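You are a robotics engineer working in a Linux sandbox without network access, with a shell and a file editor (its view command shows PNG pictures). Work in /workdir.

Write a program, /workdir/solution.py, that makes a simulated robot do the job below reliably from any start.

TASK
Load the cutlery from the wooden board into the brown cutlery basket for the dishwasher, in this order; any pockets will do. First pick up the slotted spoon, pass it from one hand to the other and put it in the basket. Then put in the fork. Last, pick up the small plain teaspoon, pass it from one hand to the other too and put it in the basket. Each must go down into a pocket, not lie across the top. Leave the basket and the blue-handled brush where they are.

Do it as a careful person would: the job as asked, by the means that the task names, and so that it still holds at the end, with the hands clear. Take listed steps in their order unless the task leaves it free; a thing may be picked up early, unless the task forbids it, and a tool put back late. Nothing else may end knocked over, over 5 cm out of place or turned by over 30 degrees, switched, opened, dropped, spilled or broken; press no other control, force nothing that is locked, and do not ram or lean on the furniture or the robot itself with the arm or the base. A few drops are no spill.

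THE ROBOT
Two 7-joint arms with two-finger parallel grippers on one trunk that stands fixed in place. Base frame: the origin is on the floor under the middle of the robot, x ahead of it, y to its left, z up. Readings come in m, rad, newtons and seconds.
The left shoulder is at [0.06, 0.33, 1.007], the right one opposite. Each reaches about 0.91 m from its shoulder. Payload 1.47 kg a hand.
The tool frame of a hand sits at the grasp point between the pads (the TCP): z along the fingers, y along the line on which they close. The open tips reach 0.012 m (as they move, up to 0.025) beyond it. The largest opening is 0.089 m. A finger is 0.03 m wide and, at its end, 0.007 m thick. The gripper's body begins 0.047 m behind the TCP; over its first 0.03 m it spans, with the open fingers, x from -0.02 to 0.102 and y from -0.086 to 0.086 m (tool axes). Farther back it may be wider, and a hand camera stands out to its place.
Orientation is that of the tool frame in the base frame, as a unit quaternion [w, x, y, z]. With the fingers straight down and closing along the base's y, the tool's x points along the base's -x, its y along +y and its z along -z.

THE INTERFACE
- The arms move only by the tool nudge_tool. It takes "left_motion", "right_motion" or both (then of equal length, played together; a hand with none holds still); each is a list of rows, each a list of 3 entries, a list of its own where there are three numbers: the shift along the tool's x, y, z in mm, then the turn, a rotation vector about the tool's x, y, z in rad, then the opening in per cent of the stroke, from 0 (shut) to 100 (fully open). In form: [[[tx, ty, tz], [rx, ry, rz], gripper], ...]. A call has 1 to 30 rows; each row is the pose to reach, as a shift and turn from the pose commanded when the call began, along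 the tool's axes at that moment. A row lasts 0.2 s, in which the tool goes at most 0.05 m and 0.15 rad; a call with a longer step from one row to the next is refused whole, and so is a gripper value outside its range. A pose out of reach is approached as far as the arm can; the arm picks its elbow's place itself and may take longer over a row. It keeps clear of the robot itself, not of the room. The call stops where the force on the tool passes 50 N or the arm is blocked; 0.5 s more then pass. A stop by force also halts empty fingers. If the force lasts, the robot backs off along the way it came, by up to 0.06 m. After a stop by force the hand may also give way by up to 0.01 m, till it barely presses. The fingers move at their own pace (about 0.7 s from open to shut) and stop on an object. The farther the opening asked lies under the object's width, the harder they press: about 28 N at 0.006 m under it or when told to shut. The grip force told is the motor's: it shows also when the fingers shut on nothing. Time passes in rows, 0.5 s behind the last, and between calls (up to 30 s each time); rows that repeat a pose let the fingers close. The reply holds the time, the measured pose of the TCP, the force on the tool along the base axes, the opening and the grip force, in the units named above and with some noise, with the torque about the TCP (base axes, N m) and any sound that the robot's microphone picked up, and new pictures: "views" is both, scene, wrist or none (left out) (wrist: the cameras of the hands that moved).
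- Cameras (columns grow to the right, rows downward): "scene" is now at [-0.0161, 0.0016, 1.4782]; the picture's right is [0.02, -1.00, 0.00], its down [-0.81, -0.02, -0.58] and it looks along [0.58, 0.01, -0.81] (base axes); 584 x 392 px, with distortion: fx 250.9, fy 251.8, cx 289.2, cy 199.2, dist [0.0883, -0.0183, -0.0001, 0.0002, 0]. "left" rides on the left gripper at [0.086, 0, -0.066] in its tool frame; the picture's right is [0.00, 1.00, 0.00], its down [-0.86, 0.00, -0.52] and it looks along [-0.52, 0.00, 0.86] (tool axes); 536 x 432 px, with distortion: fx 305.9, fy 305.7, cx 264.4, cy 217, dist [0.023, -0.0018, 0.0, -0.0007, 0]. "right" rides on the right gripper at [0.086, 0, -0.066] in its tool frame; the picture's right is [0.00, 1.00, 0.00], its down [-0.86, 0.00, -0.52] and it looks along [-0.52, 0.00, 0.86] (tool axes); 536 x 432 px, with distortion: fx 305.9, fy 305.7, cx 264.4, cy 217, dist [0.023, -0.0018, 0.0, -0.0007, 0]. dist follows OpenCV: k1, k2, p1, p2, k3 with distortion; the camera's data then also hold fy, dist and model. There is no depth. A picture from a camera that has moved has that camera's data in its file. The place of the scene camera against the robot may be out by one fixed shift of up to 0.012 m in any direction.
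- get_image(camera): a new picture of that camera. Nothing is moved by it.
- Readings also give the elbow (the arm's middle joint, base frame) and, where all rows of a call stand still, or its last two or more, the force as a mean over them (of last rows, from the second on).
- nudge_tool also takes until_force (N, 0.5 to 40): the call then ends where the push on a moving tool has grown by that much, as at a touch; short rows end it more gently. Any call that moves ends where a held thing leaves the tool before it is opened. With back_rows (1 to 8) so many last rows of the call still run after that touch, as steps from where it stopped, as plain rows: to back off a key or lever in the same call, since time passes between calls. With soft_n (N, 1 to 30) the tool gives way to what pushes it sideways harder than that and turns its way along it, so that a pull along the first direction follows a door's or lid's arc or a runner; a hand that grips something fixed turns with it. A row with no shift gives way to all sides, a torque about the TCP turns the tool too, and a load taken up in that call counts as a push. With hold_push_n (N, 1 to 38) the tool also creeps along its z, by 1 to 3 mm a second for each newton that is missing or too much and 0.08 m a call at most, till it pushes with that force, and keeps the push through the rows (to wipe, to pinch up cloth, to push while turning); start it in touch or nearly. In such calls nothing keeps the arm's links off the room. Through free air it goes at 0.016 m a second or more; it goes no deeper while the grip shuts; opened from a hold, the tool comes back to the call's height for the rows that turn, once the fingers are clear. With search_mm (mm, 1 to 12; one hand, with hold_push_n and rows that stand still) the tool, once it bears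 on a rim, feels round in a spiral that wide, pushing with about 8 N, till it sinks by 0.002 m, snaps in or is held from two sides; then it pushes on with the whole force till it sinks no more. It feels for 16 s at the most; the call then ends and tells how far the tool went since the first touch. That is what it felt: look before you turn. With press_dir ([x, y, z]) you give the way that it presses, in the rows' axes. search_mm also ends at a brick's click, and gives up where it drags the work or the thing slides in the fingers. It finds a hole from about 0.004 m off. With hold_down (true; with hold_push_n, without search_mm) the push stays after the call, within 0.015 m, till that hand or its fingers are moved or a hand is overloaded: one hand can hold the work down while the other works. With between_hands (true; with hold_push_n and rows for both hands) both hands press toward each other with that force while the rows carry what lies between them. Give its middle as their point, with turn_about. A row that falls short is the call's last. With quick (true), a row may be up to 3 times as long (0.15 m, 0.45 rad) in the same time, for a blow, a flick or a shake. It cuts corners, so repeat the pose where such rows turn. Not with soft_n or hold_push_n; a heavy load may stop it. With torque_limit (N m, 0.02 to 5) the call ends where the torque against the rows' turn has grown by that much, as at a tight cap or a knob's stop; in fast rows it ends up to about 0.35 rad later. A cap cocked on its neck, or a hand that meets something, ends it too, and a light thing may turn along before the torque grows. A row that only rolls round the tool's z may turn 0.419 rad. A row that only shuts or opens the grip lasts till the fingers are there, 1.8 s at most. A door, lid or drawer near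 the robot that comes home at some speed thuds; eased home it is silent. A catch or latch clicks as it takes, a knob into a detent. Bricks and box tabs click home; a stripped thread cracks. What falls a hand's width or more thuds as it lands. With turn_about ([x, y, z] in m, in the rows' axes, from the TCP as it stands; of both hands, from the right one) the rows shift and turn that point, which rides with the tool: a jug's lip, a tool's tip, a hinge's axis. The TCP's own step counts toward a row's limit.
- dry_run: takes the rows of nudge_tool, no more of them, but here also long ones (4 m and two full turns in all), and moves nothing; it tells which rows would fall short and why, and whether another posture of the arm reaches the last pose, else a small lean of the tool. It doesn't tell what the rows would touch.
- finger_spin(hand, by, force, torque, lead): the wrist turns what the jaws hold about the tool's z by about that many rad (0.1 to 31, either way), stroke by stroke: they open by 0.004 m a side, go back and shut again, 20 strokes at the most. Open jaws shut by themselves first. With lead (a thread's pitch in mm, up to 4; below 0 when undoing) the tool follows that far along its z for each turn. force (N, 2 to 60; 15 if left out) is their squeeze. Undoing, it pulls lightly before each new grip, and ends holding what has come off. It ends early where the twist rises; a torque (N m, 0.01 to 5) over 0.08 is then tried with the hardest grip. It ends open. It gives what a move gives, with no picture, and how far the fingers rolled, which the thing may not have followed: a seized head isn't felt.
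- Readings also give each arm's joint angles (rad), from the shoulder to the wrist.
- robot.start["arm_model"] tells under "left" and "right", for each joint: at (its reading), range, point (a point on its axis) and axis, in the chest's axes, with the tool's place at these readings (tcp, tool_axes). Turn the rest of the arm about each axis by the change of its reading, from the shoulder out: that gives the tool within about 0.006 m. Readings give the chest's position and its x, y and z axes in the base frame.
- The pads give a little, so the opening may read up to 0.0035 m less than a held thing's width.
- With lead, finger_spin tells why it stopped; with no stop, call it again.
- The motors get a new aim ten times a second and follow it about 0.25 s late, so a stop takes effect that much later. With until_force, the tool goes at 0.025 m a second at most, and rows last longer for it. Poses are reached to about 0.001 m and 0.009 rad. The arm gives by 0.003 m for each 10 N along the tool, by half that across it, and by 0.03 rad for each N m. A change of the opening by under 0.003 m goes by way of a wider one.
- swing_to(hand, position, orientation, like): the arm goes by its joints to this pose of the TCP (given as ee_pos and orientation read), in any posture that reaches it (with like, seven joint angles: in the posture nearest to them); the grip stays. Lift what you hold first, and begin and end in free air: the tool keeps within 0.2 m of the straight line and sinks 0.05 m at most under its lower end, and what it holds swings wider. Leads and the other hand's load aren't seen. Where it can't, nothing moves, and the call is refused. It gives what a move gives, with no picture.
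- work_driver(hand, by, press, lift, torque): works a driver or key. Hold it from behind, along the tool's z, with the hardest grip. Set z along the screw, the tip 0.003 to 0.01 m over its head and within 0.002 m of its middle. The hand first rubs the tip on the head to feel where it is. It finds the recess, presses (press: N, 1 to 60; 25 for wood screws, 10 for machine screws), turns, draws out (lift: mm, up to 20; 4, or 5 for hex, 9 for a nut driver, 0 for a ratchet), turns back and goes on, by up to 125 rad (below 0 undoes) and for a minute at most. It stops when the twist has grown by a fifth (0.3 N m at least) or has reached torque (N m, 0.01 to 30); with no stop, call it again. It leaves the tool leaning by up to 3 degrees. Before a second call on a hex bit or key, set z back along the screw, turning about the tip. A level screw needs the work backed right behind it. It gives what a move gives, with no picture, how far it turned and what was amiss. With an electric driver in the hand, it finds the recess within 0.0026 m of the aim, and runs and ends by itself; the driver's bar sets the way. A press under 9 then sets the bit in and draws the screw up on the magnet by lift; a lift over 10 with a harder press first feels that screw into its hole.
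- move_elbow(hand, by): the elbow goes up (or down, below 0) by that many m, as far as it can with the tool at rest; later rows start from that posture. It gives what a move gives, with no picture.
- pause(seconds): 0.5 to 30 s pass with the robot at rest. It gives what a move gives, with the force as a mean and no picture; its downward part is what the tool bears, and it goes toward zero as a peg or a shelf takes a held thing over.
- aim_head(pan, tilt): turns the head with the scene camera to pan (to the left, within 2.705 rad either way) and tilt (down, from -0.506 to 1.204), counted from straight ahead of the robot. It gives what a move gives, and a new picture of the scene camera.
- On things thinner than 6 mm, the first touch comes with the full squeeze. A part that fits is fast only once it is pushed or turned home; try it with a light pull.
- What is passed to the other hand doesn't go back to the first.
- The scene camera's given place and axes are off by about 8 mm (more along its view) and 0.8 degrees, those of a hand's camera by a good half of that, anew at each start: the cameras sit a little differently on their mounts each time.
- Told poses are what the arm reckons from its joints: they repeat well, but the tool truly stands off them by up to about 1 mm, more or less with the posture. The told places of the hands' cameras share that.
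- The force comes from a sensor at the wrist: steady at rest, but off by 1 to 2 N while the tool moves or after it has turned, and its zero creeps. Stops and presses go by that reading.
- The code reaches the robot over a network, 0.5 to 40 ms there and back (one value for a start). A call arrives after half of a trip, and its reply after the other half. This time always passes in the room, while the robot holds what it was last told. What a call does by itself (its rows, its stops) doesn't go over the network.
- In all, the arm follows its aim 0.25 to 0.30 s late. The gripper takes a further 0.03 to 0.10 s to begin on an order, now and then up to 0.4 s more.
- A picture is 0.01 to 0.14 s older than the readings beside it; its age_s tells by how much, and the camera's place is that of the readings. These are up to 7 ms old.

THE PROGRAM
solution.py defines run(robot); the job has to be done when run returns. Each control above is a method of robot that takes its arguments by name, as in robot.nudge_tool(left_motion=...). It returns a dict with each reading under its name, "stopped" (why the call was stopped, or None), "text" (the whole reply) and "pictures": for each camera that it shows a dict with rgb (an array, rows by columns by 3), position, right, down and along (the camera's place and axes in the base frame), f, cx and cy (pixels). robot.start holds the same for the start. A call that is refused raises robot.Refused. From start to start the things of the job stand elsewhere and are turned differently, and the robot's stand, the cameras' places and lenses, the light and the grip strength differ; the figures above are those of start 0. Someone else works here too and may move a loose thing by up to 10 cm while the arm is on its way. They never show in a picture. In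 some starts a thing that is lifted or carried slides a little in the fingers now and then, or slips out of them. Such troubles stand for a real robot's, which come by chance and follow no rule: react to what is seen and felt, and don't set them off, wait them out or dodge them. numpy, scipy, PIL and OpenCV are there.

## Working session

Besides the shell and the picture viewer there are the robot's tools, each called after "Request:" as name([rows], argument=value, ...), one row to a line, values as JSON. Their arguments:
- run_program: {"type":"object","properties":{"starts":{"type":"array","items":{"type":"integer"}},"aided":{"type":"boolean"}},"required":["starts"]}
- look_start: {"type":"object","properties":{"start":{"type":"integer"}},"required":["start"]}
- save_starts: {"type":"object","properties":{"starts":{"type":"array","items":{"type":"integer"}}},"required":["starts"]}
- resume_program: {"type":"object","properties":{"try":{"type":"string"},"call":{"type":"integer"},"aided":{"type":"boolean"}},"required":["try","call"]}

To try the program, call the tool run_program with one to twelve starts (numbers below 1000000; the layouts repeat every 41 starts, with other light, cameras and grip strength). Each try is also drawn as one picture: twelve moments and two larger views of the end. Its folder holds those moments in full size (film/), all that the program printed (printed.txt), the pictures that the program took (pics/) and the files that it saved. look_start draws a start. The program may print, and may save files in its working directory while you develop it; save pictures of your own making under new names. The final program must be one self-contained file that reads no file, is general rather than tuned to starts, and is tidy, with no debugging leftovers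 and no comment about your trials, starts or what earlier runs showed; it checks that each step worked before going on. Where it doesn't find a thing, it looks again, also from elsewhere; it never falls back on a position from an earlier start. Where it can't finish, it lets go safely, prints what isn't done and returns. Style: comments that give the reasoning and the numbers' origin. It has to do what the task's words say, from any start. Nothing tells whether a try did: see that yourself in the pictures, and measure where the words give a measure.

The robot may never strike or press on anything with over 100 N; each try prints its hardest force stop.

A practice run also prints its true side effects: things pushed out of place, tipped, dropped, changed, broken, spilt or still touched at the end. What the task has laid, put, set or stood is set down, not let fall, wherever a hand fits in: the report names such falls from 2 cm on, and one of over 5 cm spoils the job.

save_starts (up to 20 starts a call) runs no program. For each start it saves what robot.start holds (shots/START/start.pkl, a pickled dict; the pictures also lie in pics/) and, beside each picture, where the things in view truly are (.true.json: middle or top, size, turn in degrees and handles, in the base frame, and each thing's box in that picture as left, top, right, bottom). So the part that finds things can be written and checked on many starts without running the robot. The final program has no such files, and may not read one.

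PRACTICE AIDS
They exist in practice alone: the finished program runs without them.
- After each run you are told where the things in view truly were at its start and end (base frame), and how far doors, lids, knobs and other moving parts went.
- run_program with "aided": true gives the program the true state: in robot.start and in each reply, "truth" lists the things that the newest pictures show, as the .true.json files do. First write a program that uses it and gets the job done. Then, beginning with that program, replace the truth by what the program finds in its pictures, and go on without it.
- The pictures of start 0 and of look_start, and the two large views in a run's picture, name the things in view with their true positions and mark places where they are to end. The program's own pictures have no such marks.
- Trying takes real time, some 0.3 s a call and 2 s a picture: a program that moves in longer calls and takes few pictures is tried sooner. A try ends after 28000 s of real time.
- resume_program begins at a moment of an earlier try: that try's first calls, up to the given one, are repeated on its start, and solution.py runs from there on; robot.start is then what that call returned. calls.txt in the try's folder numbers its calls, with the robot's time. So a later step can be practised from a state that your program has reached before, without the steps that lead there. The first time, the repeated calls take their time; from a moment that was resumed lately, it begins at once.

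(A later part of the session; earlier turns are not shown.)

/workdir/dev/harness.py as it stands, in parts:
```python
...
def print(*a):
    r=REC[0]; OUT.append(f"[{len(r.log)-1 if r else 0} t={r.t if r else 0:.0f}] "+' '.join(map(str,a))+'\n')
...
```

Request:
run_program(starts=[300,301,302,303,304,305,306,307,308,309,310,311])

```text
start 300: the program ran to its end; ended at 258 s after 149 calls; force stops 0; side effects: none; picture: runs/039_start300/film.png
truly, at the start (base frame, m): slotted spoon middle [0.657, -0.007, 0.89], turned -147.0 degrees; cutlery basket middle [0.598, 0.453, 0.934], turned 50.0 degrees; fork middle [0.524, 0.131, 0.89], turned -25.0 degrees; teaspoon middle [0.62, -0.12, 0.887], turned 0.0 degrees; large wooden board middle [0.64, -0.11, 0.874], turned -90.0 degrees; dish brush middle [0.64, -0.24, 0.9], turned 0.0 degrees
truly, at the end (base frame, m): slotted spoon middle [0.598, 0.393, 0.95], turned -4.0 degrees; cutlery basket middle [0.598, 0.453, 0.934], turned 50.0 degrees; fork middle [0.6, 0.498, 0.957], turned -39.0 degrees; teaspoon middle [0.521, 0.591, 0.94], turned -118.0 degrees
truly, parts that move: top bench drawer unit drawer slides from 0 (shut) to 475 (open) mm: 0 at the start, 0 to 0 on the way, 0 at the end; red stop button slides from 0 (shut) to 4 (open) mm: -0 at the start, -0 to -0 on the way, -0 at the end; green wash button slides from 0 (shut) to 4 (open) mm: -0 at the start, -0 to -0 on the way, -0 at the end; second bench drawer unit drawer slides from 0 (shut) to 475 (open) mm: 0 at the start, 0 to 0 on the way, 0 at the end; belt switch turns from 0 (shut) to 50 (open) degrees: 0 at the start, 0 to 0 on the way, 0 at the end; main switch turns from 0 (shut) to 90 (open) degrees: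 0 at the start, 0 to 0 on the way, 0 at the end; left bench cupboard door turns from 0 (shut) to 108 (open) degrees: 0 at the start, 0 to 0 on the way, 0 at the end
slotted spoon: in the basket
fork: in the basket
teaspoon: in the basket

start 301: the program ran to its end; ended at 308 s after 164 calls; force stops 0; side effects: none; picture: runs/039_start301/film.png
truly, at the start (base frame, m): slotted spoon middle [0.679, -0.111, 0.89], turned -175.0 degrees; cutlery basket middle [0.633, 0.431, 0.934], turned 22.0 degrees; fork middle [0.51, 0.025, 0.89], turned -74.0 degrees; teaspoon middle [0.673, -0.17, 0.887], turned 0.0 degrees
truly, at the end (base frame, m): slotted spoon middle [0.606, 0.375, 0.947], turned -35.0 degrees; cutlery basket middle [0.633, 0.431, 0.934], turned 22.0 degrees; fork middle [0.63, 0.583, 0.942], turned -36.0 degrees; teaspoon middle [0.521, 0.567, 0.934], turned -22.0 degrees
truly, parts that move: top bench drawer unit drawer slides from 0 (shut) to 475 (open) mm: 0 at the start, 0 to 0 on the way, 0 at the end; left bench cupboard door turns from 0 (shut) to 108 (open) degrees: 0 at the start, 0 to 0 on the way, 0 at the end; green wash button slides from 0 (shut) to 4 (open) mm: -0 at the start, -0 to -0 on the way, -0 at the end; belt switch turns from 0 (shut) to 50 (open) degrees: 0 at the start, 0 to 0 on the way, 0 at the end; red stop button slides from 0 (shut) to 4 (open) mm: -0 at the start, -0 to -0 on the way, -0 at the end; main switch turns from 0 (shut) to 90 (open) degrees: 0 at the start, 0 to 0 on the way, 0 at the end; second bench drawer unit drawer slides from 0 (shut) to 475 (open) mm: 0 at the start, 0 to 0 on the way, 0 at the end
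slotted spoon: it slipped out of the right hand
slotted spoon: in the basket
fork: in the basket
teaspoon: in the basket

start 302: the program ran to its end; ended at 239 s after 131 calls; force stops 0; side effects: none; picture: runs/039_start302/film.png
truly, at the start (base frame, m): slotted spoon middle [0.405, -0.124, 0.89], turned -82.0 degrees; cutlery basket middle [0.607, 0.303, 0.934], turned -61.0 degrees; fork middle [0.517, -0.03, 0.89], turned -94.0 degrees; teaspoon middle [0.57, -0.178, 0.887], turned 0.0 degrees
truly, at the end (base frame, m): slotted spoon middle [0.584, 0.305, 0.963], turned -179.0 degrees; cutlery basket middle [0.607, 0.303, 0.934], turned -61.0 degrees; fork middle [0.514, 0.223, 0.956], turned 76.0 degrees; teaspoon middle [0.704, 0.406, 0.937], turned 28.0 degrees
truly, parts that move: top bench drawer unit drawer slides from 0 (shut) to 475 (open) mm: 0 at the start, 0 to 0 on the way, 0 at the end; left bench cupboard door turns from 0 (shut) to 108 (open) degrees: 0 at the start, 0 to 0 on the way, 0 at the end; red stop button slides from 0 (shut) to 4 (open) mm: -0 at the start, -0 to -0 on the way, -0 at the end; green wash button slides from 0 (shut) to 4 (open) mm: -0 at the start, -0 to -0 on the way, -0 at the end; belt switch turns from 0 (shut) to 50 (open) degrees: 0 at the start, 0 to 0 on the way, 0 at the end; main switch turns from 0 (shut) to 90 (open) degrees: 0 at the start, 0 to 0 on the way, 0 at the end; second bench drawer unit drawer slides from 0 (shut) to 475 (open) mm: 0 at the start, 0 to 0 on the way, 0 at the end
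slotted spoon: in the basket
fork: in the basket
teaspoon: in the basket

start 303: the program ran to its end; ended at 304 s after 174 calls; force stops 0; side effects: none; picture: runs/039_start303/film.png
truly, at the start (base frame, m): slotted spoon middle [0.59, -0.081, 0.89], turned 166.0 degrees; cutlery basket middle [0.606, 0.416, 0.934], turned -23.0 degrees; fork middle [0.422, 0.004, 0.89], turned 91.0 degrees; teaspoon middle [0.537, -0.17, 0.887], turned 0.0 degrees; large wooden board middle [0.557, -0.16, 0.874], turned -90.0 degrees; dish brush middle [0.557, -0.29, 0.9], turned 0.0 degrees
truly, at the end (base frame, m): slotted spoon middle [0.585, 0.402, 0.962], turned -142.0 degrees; cutlery basket middle [0.606, 0.416, 0.934], turned -23.0 degrees; fork middle [0.645, 0.558, 0.959], turned -23.0 degrees; teaspoon middle [0.61, 0.28, 0.938], turned -160.0 degrees
truly, parts that move: left bench cupboard door turns from 0 (shut) to 108 (open) degrees: 0 at the start, 0 to 0 on the way, 0 at the end; top bench drawer unit drawer slides from 0 (shut) to 475 (open) mm: 0 at the start, 0 to 0 on the way, 0 at the end; green wash button slides from 0 (shut) to 4 (open) mm: -0 at the start, -0 to -0 on the way, -0 at the end; red stop button slides from 0 (shut) to 4 (open) mm: -0 at the start, -0 to -0 on the way, -0 at the end; belt switch turns from 0 (shut) to 50 (open) degrees: 0 at the start, 0 to 0 on the way, 0 at the end; main switch turns from 0 (shut) to 90 (open) degrees: 0 at the start, 0 to 0 on the way, 0 at the end; second bench drawer unit drawer slides from 0 (shut) to 475 (open) mm: 0 at the start, 0 to 0 on the way, 0 at the end; right bench cupboard door turns from 0 (shut) to 108 (open) degrees: 0 at the start, 0 to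 0 on the way, 0 at the end
slotted spoon: in the basket
fork: it slipped out of the left hand
fork: in the basket
teaspoon: in the basket

start 304: the program ran to its end; ended at 648 s after 369 calls; force stops 0; side effects: none; picture: runs/039_start304/film.png
truly, at the start (base frame, m): slotted spoon middle [0.559, -0.055, 0.89], turned 33.0 degrees; cutlery basket middle [0.676, 0.23, 0.934], turned -90.0 degrees; fork middle [0.532, 0.099, 0.89], turned 175.0 degrees; teaspoon middle [0.666, -0.17, 0.887], turned 0.0 degrees
truly, at the end (base frame, m): slotted spoon middle [0.607, 0.274, 0.951], turned -48.0 degrees; cutlery basket middle [0.677, 0.227, 0.934], turned -89.0 degrees; fork middle [0.626, 0.174, 0.945], turned -89.0 degrees; teaspoon middle [0.503, 0.202, 0.939], turned -36.0 degrees
truly, parts that move: left bench cupboard door turns from 0 (shut) to 108 (open) degrees: 0 at the start, 0 to 0 on the way, 0 at the end; right bench cupboard door turns from 0 (shut) to 108 (open) degrees: 0 at the start, 0 to 0 on the way, 0 at the end; top bench drawer unit drawer slides from 0 (shut) to 475 (open) mm: 0 at the start, 0 to 0 on the way, 0 at the end; red stop button slides from 0 (shut) to 4 (open) mm: -0 at the start, -0 to -0 on the way, -0 at the end; green wash button slides from 0 (shut) to 4 (open) mm: -0 at the start, -0 to -0 on the way, -0 at the end; belt switch turns from 0 (shut) to 50 (open) degrees: 0 at the start, 0 to 0 on the way, 0 at the end; main switch turns from 0 (shut) to 90 (open) degrees: 0 at the start, 0 to 0 on the way, 0 at the end
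slotted spoon: it slipped out of the right hand
slotted spoon: it slipped out of the left hand
slotted spoon: not confirmed; it fell over the basket and lies nowhere else
fork: it slipped out of the right hand
fork: no hand fitted round it
fork: it lay awkwardly, and has been laid down anew
fork: in the basket
teaspoon: it slipped out of the right hand
teaspoon: it slipped out of the left hand
teaspoon: not confirmed; it fell over the basket and lies nowhere else

start 305: the program ran to its end; ended at 259 s after 144 calls; force stops 0; side effects: none; picture: runs/039_start305/film.png
truly, at the start (base frame, m): slotted spoon middle [0.518, -0.1, 0.89], turned 166.0 degrees; cutlery basket middle [0.639, 0.403, 0.934], turned -145.0 degrees; fork middle [0.487, 0.023, 0.89], turned -12.0 degrees; teaspoon middle [0.62, -0.237, 0.887], turned 0.0 degrees
truly, at the end (base frame, m): slotted spoon middle [0.625, 0.343, 0.947], turned -22.0 degrees; cutlery basket middle [0.639, 0.403, 0.934], turned -145.0 degrees; fork middle [0.594, 0.527, 0.956], turned -53.0 degrees; teaspoon middle [0.5, 0.51, 0.934], turned -11.0 degrees
truly, parts that move: left bench cupboard door turns from 0 (shut) to 108 (open) degrees: 0 at the start, 0 to 0 on the way, 0 at the end; right bench cupboard door turns from 0 (shut) to 108 (open) degrees: 0 at the start, 0 to 0 on the way, 0 at the end; top bench drawer unit drawer slides from 0 (shut) to 475 (open) mm: 0 at the start, 0 to 0 on the way, 0 at the end; red stop button slides from 0 (shut) to 4 (open) mm: -0 at the start, -0 to -0 on the way, -0 at the end; green wash button slides from 0 (shut) to 4 (open) mm: -0 at the start, -0 to -0 on the way, -0 at the end; belt switch turns from 0 (shut) to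 50 (open) degrees: 0 at the start, 0 to 0 on the way, 0 at the end; second bench drawer unit drawer slides from 0 (shut) to 475 (open) mm: 0 at the start, 0 to 0 on the way, 0 at the end
slotted spoon: in the basket
fork: in the basket
teaspoon: in the basket

start 306: the program ran to its end; ended at 251 s after 142 calls; force stops 0; side effects: none; picture: runs/039_start306/film.png
truly, at the start (base frame, m): slotted spoon middle [0.585, -0.203, 0.89], turned -150.0 degrees; cutlery basket middle [0.655, 0.293, 0.934], turned -75.0 degrees; fork middle [0.593, -0.109, 0.89], turned -180.0 degrees; teaspoon middle [0.62, -0.33, 0.887], turned 0.0 degrees
truly, at the end (base frame, m): slotted spoon middle [0.606, 0.252, 0.949], turned -9.0 degrees; cutlery basket middle [0.655, 0.293, 0.934], turned -75.0 degrees; fork middle [0.6, 0.301, 0.959], turned -76.0 degrees; teaspoon middle [0.514, 0.199, 0.931], turned 48.0 degrees
truly, parts that move: top bench drawer unit drawer slides from 0 (shut) to 475 (open) mm: 0 at the start, 0 to 0 on the way, 0 at the end; left bench cupboard door turns from 0 (shut) to 108 (open) degrees: 0 at the start, 0 to 0 on the way, 0 at the end; second bench drawer unit drawer slides from 0 (shut) to 475 (open) mm: 0 at the start, 0 to 0 on the way, 0 at the end; right bench cupboard door turns from 0 (shut) to 108 (open) degrees: 0 at the start, 0 to 0 on the way, 0 at the end
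slotted spoon: in the basket
fork: in the basket
teaspoon: in the basket

start 307: the program ran to its end; ended at 224 s after 126 calls; force stops 0; side effects: none; picture: runs/039_start307/film.png
truly, at the start (base frame, m): slotted spoon middle [0.582, -0.115, 0.89], turned -2.0 degrees; cutlery basket middle [0.618, 0.221, 0.934], turned 90.0 degrees; fork middle [0.514, -0.041, 0.89], turned -177.0 degrees; teaspoon middle [0.62, -0.281, 0.887], turned 0.0 degrees
truly, at the end (base frame, m): slotted spoon middle [0.56, 0.192, 0.948], turned -25.0 degrees; cutlery basket middle [0.618, 0.221, 0.934], turned 90.0 degrees; fork middle [0.565, 0.244, 0.959], turned -90.0 degrees; teaspoon middle [0.455, 0.275, 0.933], turned -32.0 degrees
truly, parts that move: left bench cupboard door turns from 0 (shut) to 108 (open) degrees: 0 at the start, 0 to 0 on the way, 0 at the end; top bench drawer unit drawer slides from 0 (shut) to 475 (open) mm: 0 at the start, 0 to 0 on the way, 0 at the end; right bench cupboard door turns from 0 (shut) to 108 (open) degrees: 0 at the start, 0 to 0 on the way, 0 at the end
slotted spoon: in the basket
fork: in the basket
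teaspoon: in the basket

start 308: the program ran to its end; ended at 500 s after 301 calls; force stops 0; side effects: none; picture: runs/039_start308/film.png
truly, at the start (base frame, m): slotted spoon middle [0.425, -0.06, 0.89], turned 144.0 degrees; cutlery basket middle [0.576, 0.295, 0.934], turned -123.0 degrees; fork middle [0.59, -0.061, 0.89], turned 64.0 degrees; teaspoon middle [0.51, -0.22, 0.887], turned 0.0 degrees
truly, at the end (base frame, m): slotted spoon middle [0.503, 0.326, 0.963], turned -64.0 degrees; cutlery basket middle [0.576, 0.295, 0.934], turned -123.0 degrees; fork middle [0.473, 0.424, 0.944], turned 79.0 degrees; teaspoon middle [0.608, 0.249, 0.942], turned -149.0 degrees
truly, parts that move: left bench cupboard door turns from 0 (shut) to 108 (open) degrees: 0 at the start, 0 to 0 on the way, 0 at the end; top bench drawer unit drawer slides from 0 (shut) to 475 (open) mm: 0 at the start, 0 to 0 on the way, 0 at the end; red stop button slides from 0 (shut) to 4 (open) mm: -0 at the start, -0 to -0 on the way, -0 at the end; green wash button slides from 0 (shut) to 4 (open) mm: -0 at the start, -0 to -0 on the way, -0 at the end; belt switch turns from 0 (shut) to 50 (open) degrees: 0 at the start, 0 to 0 on the way, 0 at the end; main switch turns from 0 (shut) to 90 (open) degrees: 0 at the start, 0 to 0 on the way, 0 at the end; right bench cupboard door turns from 0 (shut) to 108 (open) degrees: 0 at the start, 0 to 0 on the way, 0 at the end; second bench drawer unit drawer slides from 0 (shut) to 475 (open) mm: 0 at the start, 0 to 0 on the way, 0 at the end
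slotted spoon: in the basket
fork: it slipped out of the left hand
fork: it slipped out of the left hand
fork: not confirmed; it fell over the basket and lies nowhere else
teaspoon: it slipped out of the right hand
teaspoon: it slipped out of the right hand
teaspoon: it slipped out of the right hand
teaspoon: in the basket

start 309: the program ran to its end; ended at 248 s after 131 calls; force stops 0; side effects: none; picture: runs/039_start309/film.png
truly, at the start (base frame, m): slotted spoon middle [0.528, -0.172, 0.89], turned 151.0 degrees; cutlery basket middle [0.575, 0.277, 0.934], turned -125.0 degrees; fork middle [0.556, -0.052, 0.89], turned -4.0 degrees; teaspoon middle [0.57, -0.268, 0.887], turned 0.0 degrees
truly, at the end (base frame, m): slotted spoon middle [0.598, 0.34, 0.96], turned 172.0 degrees; cutlery basket middle [0.575, 0.277, 0.934], turned -125.0 degrees; fork middle [0.505, 0.263, 0.945], turned -125.0 degrees; teaspoon middle [0.468, 0.401, 0.935], turned -35.0 degrees
truly, parts that move: right bench cupboard door turns from 0 (shut) to 108 (open) degrees: 0 at the start, 0 to 0 on the way, 0 at the end; top bench drawer unit drawer slides from 0 (shut) to 475 (open) mm: 0 at the start, 0 to 0 on the way, 0 at the end; second bench drawer unit drawer slides from 0 (shut) to 475 (open) mm: 0 at the start, 0 to 0 on the way, 0 at the end
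slotted spoon: in the basket
fork: in the basket
teaspoon: in the basket

start 310: the program ran to its end; ended at 290 s after 161 calls; force stops 0; side effects: none; picture: runs/039_start310/film.png
truly, at the start (base frame, m): slotted spoon middle [0.616, 0.135, 0.89], turned 180.0 degrees; cutlery basket middle [0.539, 0.507, 0.934], turned 131.0 degrees; fork middle [0.387, 0.101, 0.89], turned -87.0 degrees; teaspoon middle [0.57, -0.043, 0.887], turned 0.0 degrees; large wooden board middle [0.59, -0.033, 0.874], turned -90.0 degrees; dish brush middle [0.59, -0.163, 0.9], turned 0.0 degrees
truly, at the end (base frame, m): slotted spoon middle [0.587, 0.513, 0.949], turned 18.0 degrees; cutlery basket middle [0.539, 0.507, 0.934], turned 131.0 degrees; fork middle [0.562, 0.556, 0.959], turned -42.0 degrees; teaspoon middle [0.466, 0.404, 0.94], turned -119.0 degrees
truly, parts that move: top bench drawer unit drawer slides from 0 (shut) to 475 (open) mm: 0 at the start, 0 to 0 on the way, 0 at the end; second bench drawer unit drawer slides from 0 (shut) to 475 (open) mm: 0 at the start, 0 to 0 on the way, 0 at the end; green wash button slides from 0 (shut) to 4 (open) mm: -0 at the start, -0 to -0 on the way, -0 at the end; red stop button slides from 0 (shut) to 4 (open) mm: -0 at the start, -0 to -0 on the way, -0 at the end; belt switch turns from 0 (shut) to 50 (open) degrees: 0 at the start, 0 to 0 on the way, 0 at the end; main switch turns from 0 (shut) to 90 (open) degrees: 0 at the start, 0 to 0 on the way, 0 at the end; left bench cupboard door turns from 0 (shut) to 108 (open) degrees: 0 at the start, 0 to 0 on the way, 0 at the end
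slotted spoon: it slipped out of the right hand
slotted spoon: in the basket
fork: in the basket
teaspoon: in the basket

start 311: the program ran to its end; ended at 233 s after 128 calls; force stops 0; side effects: none; picture: runs/039_start311/film.png
truly, at the start (base frame, m): slotted spoon middle [0.613, 0.03, 0.89], turned 170.0 degrees; cutlery basket middle [0.612, 0.408, 0.934], turned 111.0 degrees; fork middle [0.719, 0.175, 0.89], turned 142.0 degrees; teaspoon middle [0.67, -0.068, 0.887], turned 0.0 degrees
truly, at the end (base frame, m): slotted spoon middle [0.659, 0.396, 0.949], turned -3.0 degrees; cutlery basket middle [0.612, 0.408, 0.934], turned 111.0 degrees; fork middle [0.65, 0.446, 0.959], turned -68.0 degrees; teaspoon middle [0.524, 0.435, 0.934], turned -11.0 degrees
truly, parts that move: top bench drawer unit drawer slides from 0 (shut) to 475 (open) mm: 0 at the start, 0 to 0 on the way, 0 at the end; left bench cupboard door turns from 0 (shut) to 108 (open) degrees: 0 at the start, 0 to 0 on the way, 0 at the end; second bench drawer unit drawer slides from 0 (shut) to 475 (open) mm: 0 at the start, 0 to 0 on the way, 0 at the end; red stop button slides from 0 (shut) to 4 (open) mm: -0 at the start, -0 to -0 on the way, -0 at the end; green wash button slides from 0 (shut) to 4 (open) mm: -0 at the start, -0 to -0 on the way, -0 at the end; belt switch turns from 0 (shut) to 50 (open) degrees: 0 at the start, 0 to 0 on the way, 0 at the end
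slotted spoon: in the basket
fork: in the basket
teaspoon: in the basket
```

```bash
cd /workdir; ls runs/039_start304; cat > dev/chk.py <<'E'
import sys,numpy as np
# lines: start  bx by yaw  (x y z)*3
for l in sys.stdin:
    v=[float(t) for t in l.split()]
    if not v: continue
    a=np.radians(v[3]+90); R=np.array([[np.cos(a),np.sin(a)],[-np.sin(a),np.cos(a)]])
    o=[]
    for p in np.reshape(v[4:],(-1,3)):
        q=R@(p[:2]-v[1:3]); ok=abs(q[0])<0.195 and abs(q[1])<0.078 and 0.92<p[2]<0.97
        o.append(f"({q[0]*1000:5.0f},{q[1]*1000:4.0f},z{p[2]:.3f}){'' if ok else ' OUT'}")
    print(int(v[0]),*o)
E
python3 dev/chk.py <<'E'
300 .598 .453 50 .598 .393 .95 .6 .498 .957 .521 .591 .94
301 .633 .431 22 .606 .375 .947 .63 .583 .942 .521 .567 .934
302 .607 .303 -61 .584 .305 .963 .514 .223 .956 .704 .406 .937
303 .606 .416 -23 .585 .402 .962 .645 .558 .959 .61 .28 .938
304 .677 .227 -89 .607 .274 .951 .626 .174 .945 .503 .202 .939
305 .639 .403 -145 .625 .343 .947 .594 .527 .956 .5 .51 .934
306 .655 .293 -75 .606 .252 .949 .6 .301 .959 .514 .199 .931
307 .618 .221 90 .56 .192 .948 .565 .244 .959 .455 .275 .933
308 .576 .295 -123 .503 .326 .963 .473 .424 .944 .608 .249 .942
309 .575 .277 -125 .598 .34 .96 .505 .263 .945 .468 .401 .935
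310 .539 .507 131 .587 .513 .949 .562 .556 .959 .466 .404 .94
311 .612 .408 111 .659 .396 .949 .65 .446 .959 .524 .435 .934
E
```

```text
calls.txt
film
film.png
pics
printed.txt
solution.py
300 (  -39,  46,z0.950) (   27, -36,z0.957) (  148, -56,z0.940)
301 (  -42,  46,z0.947) (  142, -54,z0.942) (  168,  53,z0.934)
302 (  -19,  13,z0.963) ( -120, -25,z0.956) (  135,  43,z0.937)
303 (  -21,  14,z0.962) (  146,  20,z0.959) ( -124, -57,z0.938)
304 (  -69,  48,z0.951) (  -52, -52,z0.945) ( -174, -22,z0.939)
305 (   41, -46,z0.947) ( -127,  34,z0.956) ( -167, -52,z0.934)
306 (  -58, -27,z0.949) (  -51,  22,z0.959) ( -161, -54,z0.931)
307 (   58,  29,z0.948) (   53, -23,z0.959) (  163, -54,z0.933)
308 (  -78, -14,z0.963) ( -157,  52,z0.944) (   52, -21,z0.942)
309 (  -17,  65,z0.960) (  -49, -52,z0.945) ( -159,  40,z0.935)
310 (  -40,  27,z0.949) (  -50, -22,z0.959) (  123,  30,z0.940)
311 (  -40,  28,z0.949) (  -49, -22,z0.959) (   72, -57,z0.934)
```

View /workdir/runs/039_start304/film.png

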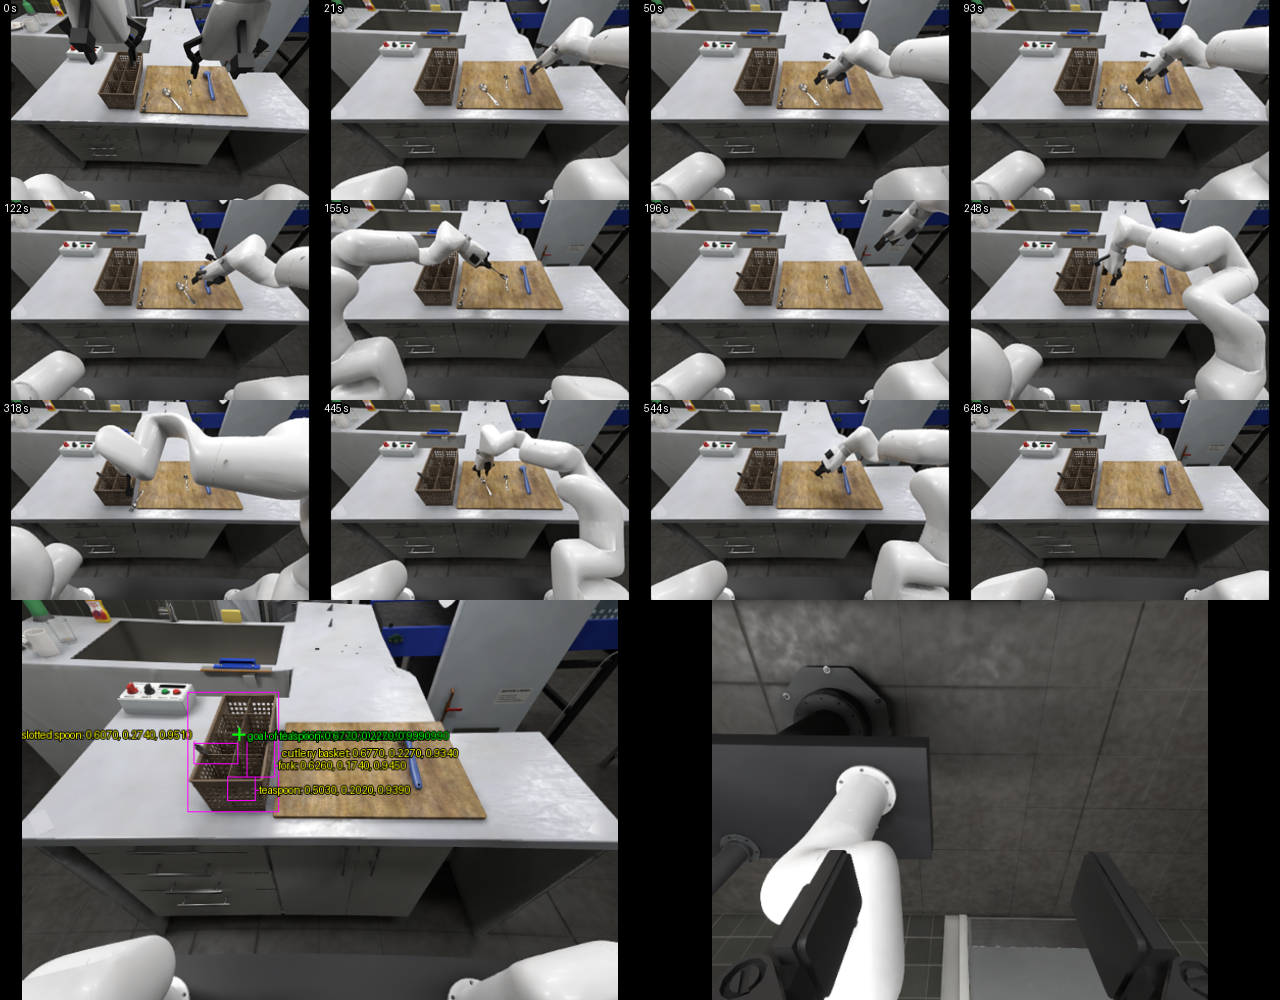

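View /workdir/runs/039_start308/film.png

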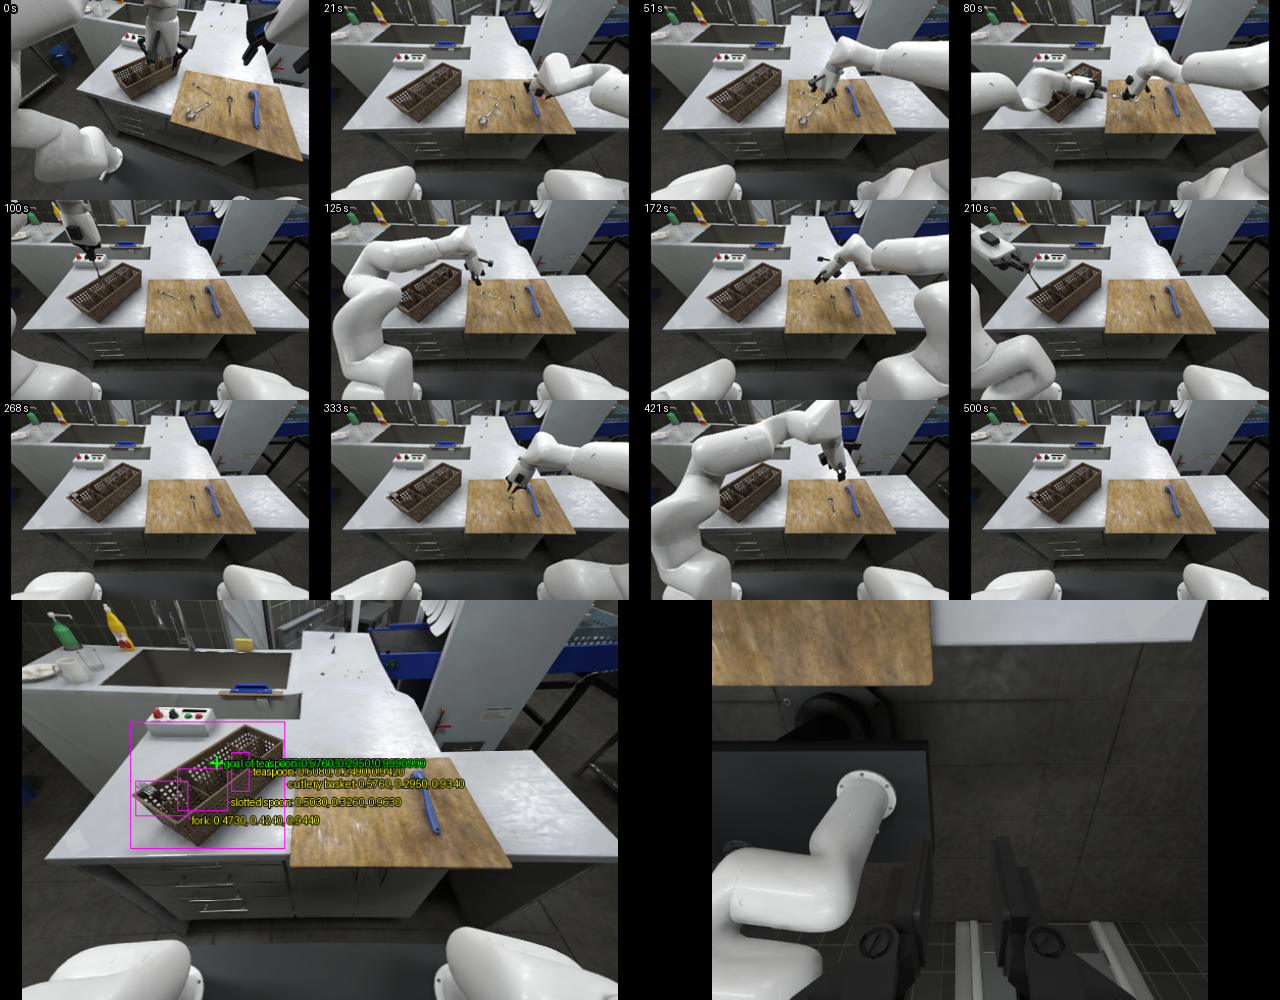

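Request:
run_program(starts=[312,313,314,315,316,317,318,319,320,321,322,323])

```text
start 312: the program ran to its end; ended at 230 s after 129 calls; force stops 0; side effects: none; picture: runs/040_start312/film.png
truly, at the start (base frame, m): slotted spoon middle [0.478, -0.142, 0.89], turned -165.0 degrees; cutlery basket middle [0.58, 0.325, 0.934], turned 175.0 degrees; fork middle [0.66, -0.009, 0.89], turned 66.0 degrees; teaspoon middle [0.539, -0.22, 0.887], turned 0.0 degrees
truly, at the end (base frame, m): slotted spoon middle [0.564, 0.306, 0.962], turned -125.0 degrees; cutlery basket middle [0.58, 0.325, 0.934], turned 175.0 degrees; fork middle [0.565, 0.474, 0.938], turned -77.0 degrees; teaspoon middle [0.51, 0.169, 0.933], turned 55.0 degrees
truly, parts that move: left bench cupboard door turns from 0 (shut) to 108 (open) degrees: 0 at the start, 0 to 0 on the way, 0 at the end; right bench cupboard door turns from 0 (shut) to 108 (open) degrees: 0 at the start, 0 to 0 on the way, 0 at the end; top bench drawer unit drawer slides from 0 (shut) to 475 (open) mm: 0 at the start, 0 to 0 on the way, 0 at the end; second bench drawer unit drawer slides from 0 (shut) to 475 (open) mm: 0 at the start, 0 to 0 on the way, 0 at the end
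slotted spoon: in the basket
fork: in the basket
teaspoon: in the basket

start 313: the program ran to its end; ended at 235 s after 129 calls; force stops 0; side effects: none; picture: runs/040_start313/film.png
truly, at the start (base frame, m): slotted spoon middle [0.494, -0.133, 0.89], turned 78.0 degrees; cutlery basket middle [0.637, 0.251, 0.934], turned 33.0 degrees; fork middle [0.633, -0.108, 0.89], turned 141.0 degrees; teaspoon middle [0.62, -0.328, 0.887], turned 0.0 degrees
truly, at the end (base frame, m): slotted spoon middle [0.577, 0.397, 0.948], turned -29.0 degrees; cutlery basket middle [0.637, 0.251, 0.934], turned 33.0 degrees; fork middle [0.643, 0.199, 0.958], turned 33.0 degrees; teaspoon middle [0.524, 0.324, 0.937], turned 72.0 degrees
truly, parts that move: left bench cupboard door turns from 0 (shut) to 108 (open) degrees: 0 at the start, 0 to 0 on the way, 0 at the end; top bench drawer unit drawer slides from 0 (shut) to 475 (open) mm: 0 at the start, 0 to 0 on the way, 0 at the end; right bench cupboard door turns from 0 (shut) to 108 (open) degrees: 0 at the start, 0 to 0 on the way, 0 at the end; second bench drawer unit drawer slides from 0 (shut) to 475 (open) mm: 0 at the start, 0 to 0 on the way, 0 at the end
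slotted spoon: in the basket
fork: in the basket
teaspoon: in the basket

start 314: the program ran to its end; ended at 297 s after 166 calls; force stops 0; side effects: none; picture: runs/040_start314/film.png
truly, at the start (base frame, m): slotted spoon middle [0.47, -0.255, 0.89], turned -92.0 degrees; cutlery basket middle [0.606, 0.354, 0.934], turned -104.0 degrees; fork middle [0.636, 0.119, 0.89], turned 168.0 degrees; teaspoon middle [0.62, -0.141, 0.887], turned 0.0 degrees
truly, at the end (base frame, m): slotted spoon middle [0.538, 0.395, 0.957], turned 36.0 degrees; cutlery basket middle [0.606, 0.354, 0.934], turned -104.0 degrees; fork middle [0.553, 0.344, 0.959], turned 76.0 degrees; teaspoon middle [0.727, 0.285, 0.938], turned -12.0 degrees
truly, parts that move: top bench drawer unit drawer slides from 0 (shut) to 475 (open) mm: 0 at the start, 0 to 0 on the way, 0 at the end; right bench cupboard door turns from 0 (shut) to 108 (open) degrees: 0 at the start, 0 to 0 on the way, 0 at the end; red stop button slides from 0 (shut) to 4 (open) mm: -0 at the start, -0 to -0 on the way, -0 at the end; green wash button slides from 0 (shut) to 4 (open) mm: -0 at the start, -0 to -0 on the way, -0 at the end; belt switch turns from 0 (shut) to 50 (open) degrees: 0 at the start, 0 to 0 on the way, 0 at the end; main switch turns from 0 (shut) to 90 (open) degrees: 0 at the start, 0 to 0 on the way, 0 at the end; second bench drawer unit drawer slides from 0 (shut) to 475 (open) mm: 0 at the start, 0 to 0 on the way, 0 at the end
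slotted spoon: it slipped out of the left hand
slotted spoon: not confirmed; it fell over the basket and lies nowhere else
fork: in the basket
teaspoon: in the basket

start 315: the program ran to its end; ended at 241 s after 131 calls; force stops 0; side effects: none; picture: runs/040_start315/film.png
truly, at the start (base frame, m): slotted spoon middle [0.556, -0.186, 0.89], turned 180.0 degrees; cutlery basket middle [0.603, 0.21, 0.934], turned 1.0 degrees; fork middle [0.547, -0.072, 0.89], turned -1.0 degrees; teaspoon middle [0.67, -0.328, 0.887], turned 0.0 degrees
truly, at the end (base frame, m): slotted spoon middle [0.634, 0.084, 0.955], turned -46.0 degrees; cutlery basket middle [0.603, 0.21, 0.934], turned 1.0 degrees; fork middle [0.584, 0.066, 0.959], turned 1.0 degrees; teaspoon middle [0.578, 0.282, 0.938], turned -133.0 degrees
truly, parts that move: right bench cupboard door turns from 0 (shut) to 108 (open) degrees: 0 at the start, 0 to 0 on the way, 0 at the end; left bench cupboard door turns from 0 (shut) to 108 (open) degrees: 0 at the start, 0 to 0 on the way, 0 at the end; top bench drawer unit drawer slides from 0 (shut) to 475 (open) mm: 0 at the start, 0 to 0 on the way, 0 at the end
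slotted spoon: in the basket
fork: in the basket
teaspoon: in the basket

start 316: the program ran to its end; ended at 456 s after 256 calls; force stops 0; side effects: none; picture: runs/040_start316/film.png
truly, at the start (base frame, m): slotted spoon middle [0.475, -0.044, 0.89], turned 178.0 degrees; cutlery basket middle [0.548, 0.329, 0.934], turned -143.0 degrees; fork middle [0.642, -0.056, 0.89], turned -62.0 degrees; teaspoon middle [0.586, -0.22, 0.887], turned 0.0 degrees
truly, at the end (base frame, m): slotted spoon middle [0.576, 0.385, 0.953], turned 161.0 degrees; cutlery basket middle [0.548, 0.329, 0.934], turned -143.0 degrees; fork middle [0.613, 0.203, 0.946], turned 37.0 degrees; teaspoon middle [0.49, 0.32, 0.935], turned 77.0 degrees
truly, parts that move: left bench cupboard door turns from 0 (shut) to 108 (open) degrees: 0 at the start, 0 to 0 on the way, 0 at the end; top bench drawer unit drawer slides from 0 (shut) to 475 (open) mm: 0 at the start, 0 to 0 on the way, 0 at the end; right bench cupboard door turns from 0 (shut) to 108 (open) degrees: 0 at the start, 0 to 0 on the way, 0 at the end; second bench drawer unit drawer slides from 0 (shut) to 475 (open) mm: 0 at the start, 0 to 0 on the way, 0 at the end
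slotted spoon: in the basket
fork: it slipped out of the right hand
fork: it slipped out of the left hand
fork: it slipped out of the left hand
fork: it slipped out of the left hand
fork: in the basket
teaspoon: in the basket

start 317: the program ran to its end; ended at 228 s after 128 calls; force stops 0; side effects: none; picture: runs/040_start317/film.png
truly, at the start (base frame, m): slotted spoon middle [0.582, -0.093, 0.89], turned -15.0 degrees; cutlery basket middle [0.557, 0.357, 0.934], turned -161.0 degrees; fork middle [0.387, -0.021, 0.89], turned 141.0 degrees; teaspoon middle [0.514, -0.22, 0.887], turned 0.0 degrees
truly, at the end (base frame, m): slotted spoon middle [0.54, 0.312, 0.95], turned -113.0 degrees; cutlery basket middle [0.557, 0.357, 0.934], turned -161.0 degrees; fork middle [0.552, 0.485, 0.958], turned -71.0 degrees; teaspoon middle [0.453, 0.5, 0.934], turned -24.0 degrees
truly, parts that move: left bench cupboard door turns from 0 (shut) to 108 (open) degrees: 0 at the start, 0 to 0 on the way, 0 at the end; top bench drawer unit drawer slides from 0 (shut) to 475 (open) mm: 0 at the start, 0 to 0 on the way, 0 at the end; green wash button slides from 0 (shut) to 4 (open) mm: -0 at the start, -0 to -0 on the way, -0 at the end; red stop button slides from 0 (shut) to 4 (open) mm: -0 at the start, -0 to -0 on the way, -0 at the end; belt switch turns from 0 (shut) to 50 (open) degrees: 0 at the start, 0 to 0 on the way, 0 at the end; second bench drawer unit drawer slides from 0 (shut) to 475 (open) mm: 0 at the start, 0 to 0 on the way, 0 at the end; main switch turns from 0 (shut) to 90 (open) degrees: 0 at the start, 0 to 0 on the way, 0 at the end; right bench cupboard door turns from 0 (shut) to 108 (open) degrees: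 0 at the start, 0 to 0 on the way, 0 at the end
slotted spoon: in the basket
fork: in the basket
teaspoon: in the basket

start 318: the program ran to its end; ended at 226 s after 126 calls; force stops 0; side effects: none; picture: runs/040_start318/film.png
truly, at the start (base frame, m): slotted spoon middle [0.647, -0.044, 0.89], turned 0.0 degrees; cutlery basket middle [0.589, 0.336, 0.934], turned -96.0 degrees; fork middle [0.577, 0.111, 0.89], turned -105.0 degrees; teaspoon middle [0.62, -0.115, 0.887], turned 0.0 degrees
truly, at the end (base frame, m): slotted spoon middle [0.626, 0.303, 0.948], turned -31.0 degrees; cutlery basket middle [0.589, 0.336, 0.934], turned -96.0 degrees; fork middle [0.662, 0.354, 0.956], turned -52.0 degrees; teaspoon middle [0.522, 0.4, 0.935], turned -38.0 degrees
truly, parts that move: top bench drawer unit drawer slides from 0 (shut) to 475 (open) mm: 0 at the start, 0 to 0 on the way, 0 at the end; red stop button slides from 0 (shut) to 4 (open) mm: -0 at the start, -0 to -0 on the way, -0 at the end; left bench cupboard door turns from 0 (shut) to 108 (open) degrees: 0 at the start, 0 to 0 on the way, 0 at the end; green wash button slides from 0 (shut) to 4 (open) mm: -0 at the start, -0 to -0 on the way, -0 at the end; belt switch turns from 0 (shut) to 50 (open) degrees: 0 at the start, 0 to 0 on the way, 0 at the end; second bench drawer unit drawer slides from 0 (shut) to 475 (open) mm: 0 at the start, 0 to 0 on the way, 0 at the end
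slotted spoon: in the basket
fork: in the basket
teaspoon: in the basket

start 319: the program ran to its end; ended at 356 s after 211 calls; force stops 0; side effects: none; picture: runs/040_start319/film.png
truly, at the start (base frame, m): slotted spoon middle [0.622, -0.261, 0.89], turned 30.0 degrees; cutlery basket middle [0.657, 0.161, 0.934], turned 163.0 degrees; fork middle [0.599, -0.13, 0.89], turned -2.0 degrees; teaspoon middle [0.62, -0.369, 0.887], turned 0.0 degrees
truly, at the end (base frame, m): slotted spoon middle [0.618, 0.2, 0.955], turned 24.0 degrees; cutlery basket middle [0.657, 0.162, 0.934], turned 163.0 degrees; fork middle [0.656, 0.028, 0.955], turned 73.0 degrees; teaspoon middle [0.558, 0.013, 0.935], turned 24.0 degrees
truly, parts that move: left bench cupboard door turns from 0 (shut) to 108 (open) degrees: 0 at the start, 0 to 0 on the way, 0 at the end; top bench drawer unit drawer slides from 0 (shut) to 475 (open) mm: 0 at the start, 0 to 0 on the way, 0 at the end; right bench cupboard door turns from 0 (shut) to 108 (open) degrees: 0 at the start, 0 to 0 on the way, 0 at the end
slotted spoon: stopped in row 2 (right hand): the held thing left the tool; the commanded pose is now the measured one
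slotted spoon: in the basket
fork: it slipped out of the right hand
fork: in the basket
teaspoon: in the basket

start 320: the program ran to its end; ended at 235 s after 125 calls; force stops 0; side effects: none; picture: runs/040_start320/film.png
truly, at the start (base frame, m): slotted spoon middle [0.69, -0.265, 0.89], turned 13.0 degrees; cutlery basket middle [0.625, 0.122, 0.934], turned -53.0 degrees; fork middle [0.564, -0.147, 0.89], turned -175.0 degrees; teaspoon middle [0.67, -0.404, 0.887], turned 0.0 degrees
truly, at the end (base frame, m): slotted spoon middle [0.671, 0.12, 0.951], turned 5.0 degrees; cutlery basket middle [0.625, 0.122, 0.934], turned -53.0 degrees; fork middle [0.65, 0.167, 0.959], turned -53.0 degrees; teaspoon middle [0.595, 0.057, 0.938], turned 34.0 degrees
truly, parts that move: top bench drawer unit drawer slides from 0 (shut) to 475 (open) mm: 0 at the start, 0 to 0 on the way, 0 at the end; left bench cupboard door turns from 0 (shut) to 108 (open) degrees: 0 at the start, 0 to 0 on the way, 0 at the end; right bench cupboard door turns from 0 (shut) to 108 (open) degrees: 0 at the start, 0 to 0 on the way, 0 at the end
slotted spoon: in the basket
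fork: in the basket
teaspoon: in the basket

start 321: the program ran to its end; ended at 227 s after 119 calls; force stops 0; side effects: none; picture: runs/040_start321/film.png
truly, at the start (base frame, m): slotted spoon middle [0.608, -0.126, 0.89], turned 8.0 degrees; cutlery basket middle [0.662, 0.268, 0.934], turned 146.0 degrees; fork middle [0.659, -0.027, 0.89], turned -163.0 degrees; teaspoon middle [0.695, -0.27, 0.887], turned 0.0 degrees
truly, at the end (base frame, m): slotted spoon middle [0.655, 0.203, 0.948], turned 28.0 degrees; cutlery basket middle [0.662, 0.268, 0.934], turned 146.0 degrees; fork middle [0.726, 0.402, 0.959], turned -35.0 degrees; teaspoon middle [0.579, 0.24, 0.935], turned 7.0 degrees
truly, parts that move: left bench cupboard door turns from 0 (shut) to 108 (open) degrees: 0 at the start, 0 to 0 on the way, 0 at the end; top bench drawer unit drawer slides from 0 (shut) to 475 (open) mm: 0 at the start, 0 to 0 on the way, 0 at the end; red stop button slides from 0 (shut) to 4 (open) mm: -0 at the start, -0 to -0 on the way, -0 at the end; green wash button slides from 0 (shut) to 4 (open) mm: -0 at the start, -0 to -0 on the way, -0 at the end; belt switch turns from 0 (shut) to 50 (open) degrees: 0 at the start, 0 to 0 on the way, 0 at the end; main switch turns from 0 (shut) to 90 (open) degrees: 0 at the start, 0 to 0 on the way, 0 at the end; second bench drawer unit drawer slides from 0 (shut) to 475 (open) mm: 0 at the start, 0 to 0 on the way, 0 at the end
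slotted spoon: in the basket
fork: in the basket
teaspoon: in the basket

start 322: the program ran to its end; ended at 268 s after 152 calls; force stops 0; side effects: none; picture: runs/040_start322/film.png
truly, at the start (base frame, m): slotted spoon middle [0.423, -0.339, 0.89], turned 67.0 degrees; cutlery basket middle [0.593, 0.253, 0.934], turned -116.0 degrees; fork middle [0.615, -0.149, 0.89], turned -98.0 degrees; teaspoon middle [0.57, -0.36, 0.887], turned 0.0 degrees
truly, at the end (base frame, m): slotted spoon middle [0.589, 0.313, 0.952], turned -168.0 degrees; cutlery basket middle [0.593, 0.253, 0.934], turned -116.0 degrees; fork middle [0.602, 0.221, 0.956], turned 111.0 degrees; teaspoon middle [0.468, 0.374, 0.934], turned -62.0 degrees
truly, parts that move: right bench cupboard door turns from 0 (shut) to 108 (open) degrees: 0 at the start, 0 to 0 on the way, 0 at the end; top bench drawer unit drawer slides from 0 (shut) to 475 (open) mm: 0 at the start, 0 to 0 on the way, 0 at the end; second bench drawer unit drawer slides from 0 (shut) to 475 (open) mm: 0 at the start, 0 to 0 on the way, 0 at the end
slotted spoon: in the basket
fork: in the basket
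teaspoon: in the basket

start 323: the program ran to its end; ended at 252 s after 148 calls; force stops 0; side effects: none; picture: runs/040_start323/film.png
truly, at the start (base frame, m): slotted spoon middle [0.504, -0.085, 0.89], turned 4.0 degrees; cutlery basket middle [0.595, 0.305, 0.934], turned -83.0 degrees; fork middle [0.449, 0.057, 0.89], turned -38.0 degrees; teaspoon middle [0.602, -0.17, 0.887], turned 0.0 degrees; large wooden board middle [0.622, -0.16, 0.874], turned -90.0 degrees
truly, at the end (base frame, m): slotted spoon middle [0.61, 0.371, 0.957], turned -17.0 degrees; cutlery basket middle [0.595, 0.305, 0.934], turned -83.0 degrees; fork middle [0.557, 0.267, 0.938], turned 34.0 degrees; teaspoon middle [0.423, 0.314, 0.939], turned 15.0 degrees
truly, parts that move: left bench cupboard door turns from 0 (shut) to 108 (open) degrees: 0 at the start, 0 to 0 on the way, 0 at the end; top bench drawer unit drawer slides from 0 (shut) to 475 (open) mm: 0 at the start, 0 to 0 on the way, 0 at the end; red stop button slides from 0 (shut) to 4 (open) mm: -0 at the start, -0 to -0 on the way, -0 at the end; green wash button slides from 0 (shut) to 4 (open) mm: -0 at the start, -0 to -0 on the way, -0 at the end; second bench drawer unit drawer slides from 0 (shut) to 475 (open) mm: 0 at the start, 0 to 0 on the way, 0 at the end
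slotted spoon: in the basket
fork: in the basket
teaspoon: in the basket
```

```bash
cd /workdir; python3 dev/chk.py <<'E'
312 .58 .325 175 .564 .306 .962 .565 .474 .938 .51 .169 .933
313 .637 .251 33 .577 .397 .948 .643 .199 .958 .524 .324 .937
314 .606 .354 -104 .538 .395 .957 .553 .344 .959 .727 .285 .938
315 .603 .21 1 .634 .084 .955 .584 .066 .959 .578 .282 .938
316 .548 .329 -143 .576 .385 .953 .613 .203 .946 .49 .32 .935
317 .557 .357 -161 .54 .312 .95 .552 .485 .958 .453 .5 .934
318 .589 .336 -96 .626 .303 .948 .662 .354 .956 .522 .4 .935
319 .657 .162 163 .618 .2 .955 .656 .028 .955 .558 .013 .935
320 .625 .122 -53 .671 .12 .951 .65 .167 .959 .595 .057 .938
321 .662 .268 146 .655 .203 .948 .726 .402 .959 .579 .24 .935
322 .593 .253 -116 .589 .313 .952 .602 .221 .956 .468 .374 .934
323 .595 .305 -83 .61 .371 .957 .557 .267 .938 .423 .314 .939
E
sed -n 20,60p runs/040_start319/calls.txt | cut -c1-170
```

```text
312 (   20, -14,z0.962) ( -147, -28,z0.938) (  162, -56,z0.933)
313 (  155, -29,z0.948) (  -47,  23,z0.958) (  123,  55,z0.937)
314 (  -76,  23,z0.957) (  -49, -23,z0.959) (  134, -38,z0.938)
315 ( -127, -29,z0.955) ( -144,  22,z0.959) (   72,  24,z0.938)
316 (  -28,  56,z0.953) (  140, -24,z0.946) (  -28, -52,z0.935)
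317 (   37, -31,z0.950) ( -123,  37,z0.958) ( -169, -52,z0.934)
318 (   40, -29,z0.948) (   71,  26,z0.956) (  -73,  57,z0.935)
319 (  -25, -48,z0.955) (  128,  38,z0.955) (  171, -51,z0.935)
320 (   36, -29,z0.951) (   47,  21,z0.959) (  -63, -34,z0.938)
321 (   58,  31,z0.948) ( -147, -22,z0.959) (   70, -53,z0.935)
322 (  -30,  52,z0.952) (   22, -25,z0.956) ( -165,  54,z0.934)
323 (   23,  64,z0.957) (  -42, -33,z0.938) ( -170,  30,z0.939)
20 31.2 s dry_run
21 34.0 s nudge_tool
22 34.0 s get_image
23 34.2 s dry_run
24 37.8 s nudge_tool
25 37.8 s get_image
26 41.5 s dry_run
27 45.3 s nudge_tool
28 45.4 s dry_run
29 49.1 s nudge_tool
30 49.1 s get_image
31 49.4 s dry_run
32 51.3 s nudge_tool
33 51.3 s get_image
34 55.1 s dry_run
35 57.7 s nudge_tool
36 57.7 s get_image
37 59.8 s nudge_tool
38 61.8 s nudge_tool
39 63.9 s nudge_tool
40 64.8 s nudge_tool
41 65.0 s dry_run
42 69.8 s nudge_tool
43 69.9 s dry_run
44 71.2 s nudge_tool
45 72.3 s nudge_tool
46 73.3 s nudge_tool
47 73.5 s dry_run
48 77.6 s nudge_tool
49 77.6 s get_image
50 81.3 s dry_run
51 83.7 s nudge_tool
52 83.7 s get_image
53 83.8 s dry_run
54 86.2 s nudge_tool
55 86.2 s get_image
56 91.5 s dry_run
57 94.4 s nudge_tool
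58 94.5 s get_image
59 94.6 s dry_run
60 96.5 s nudge_tool
```

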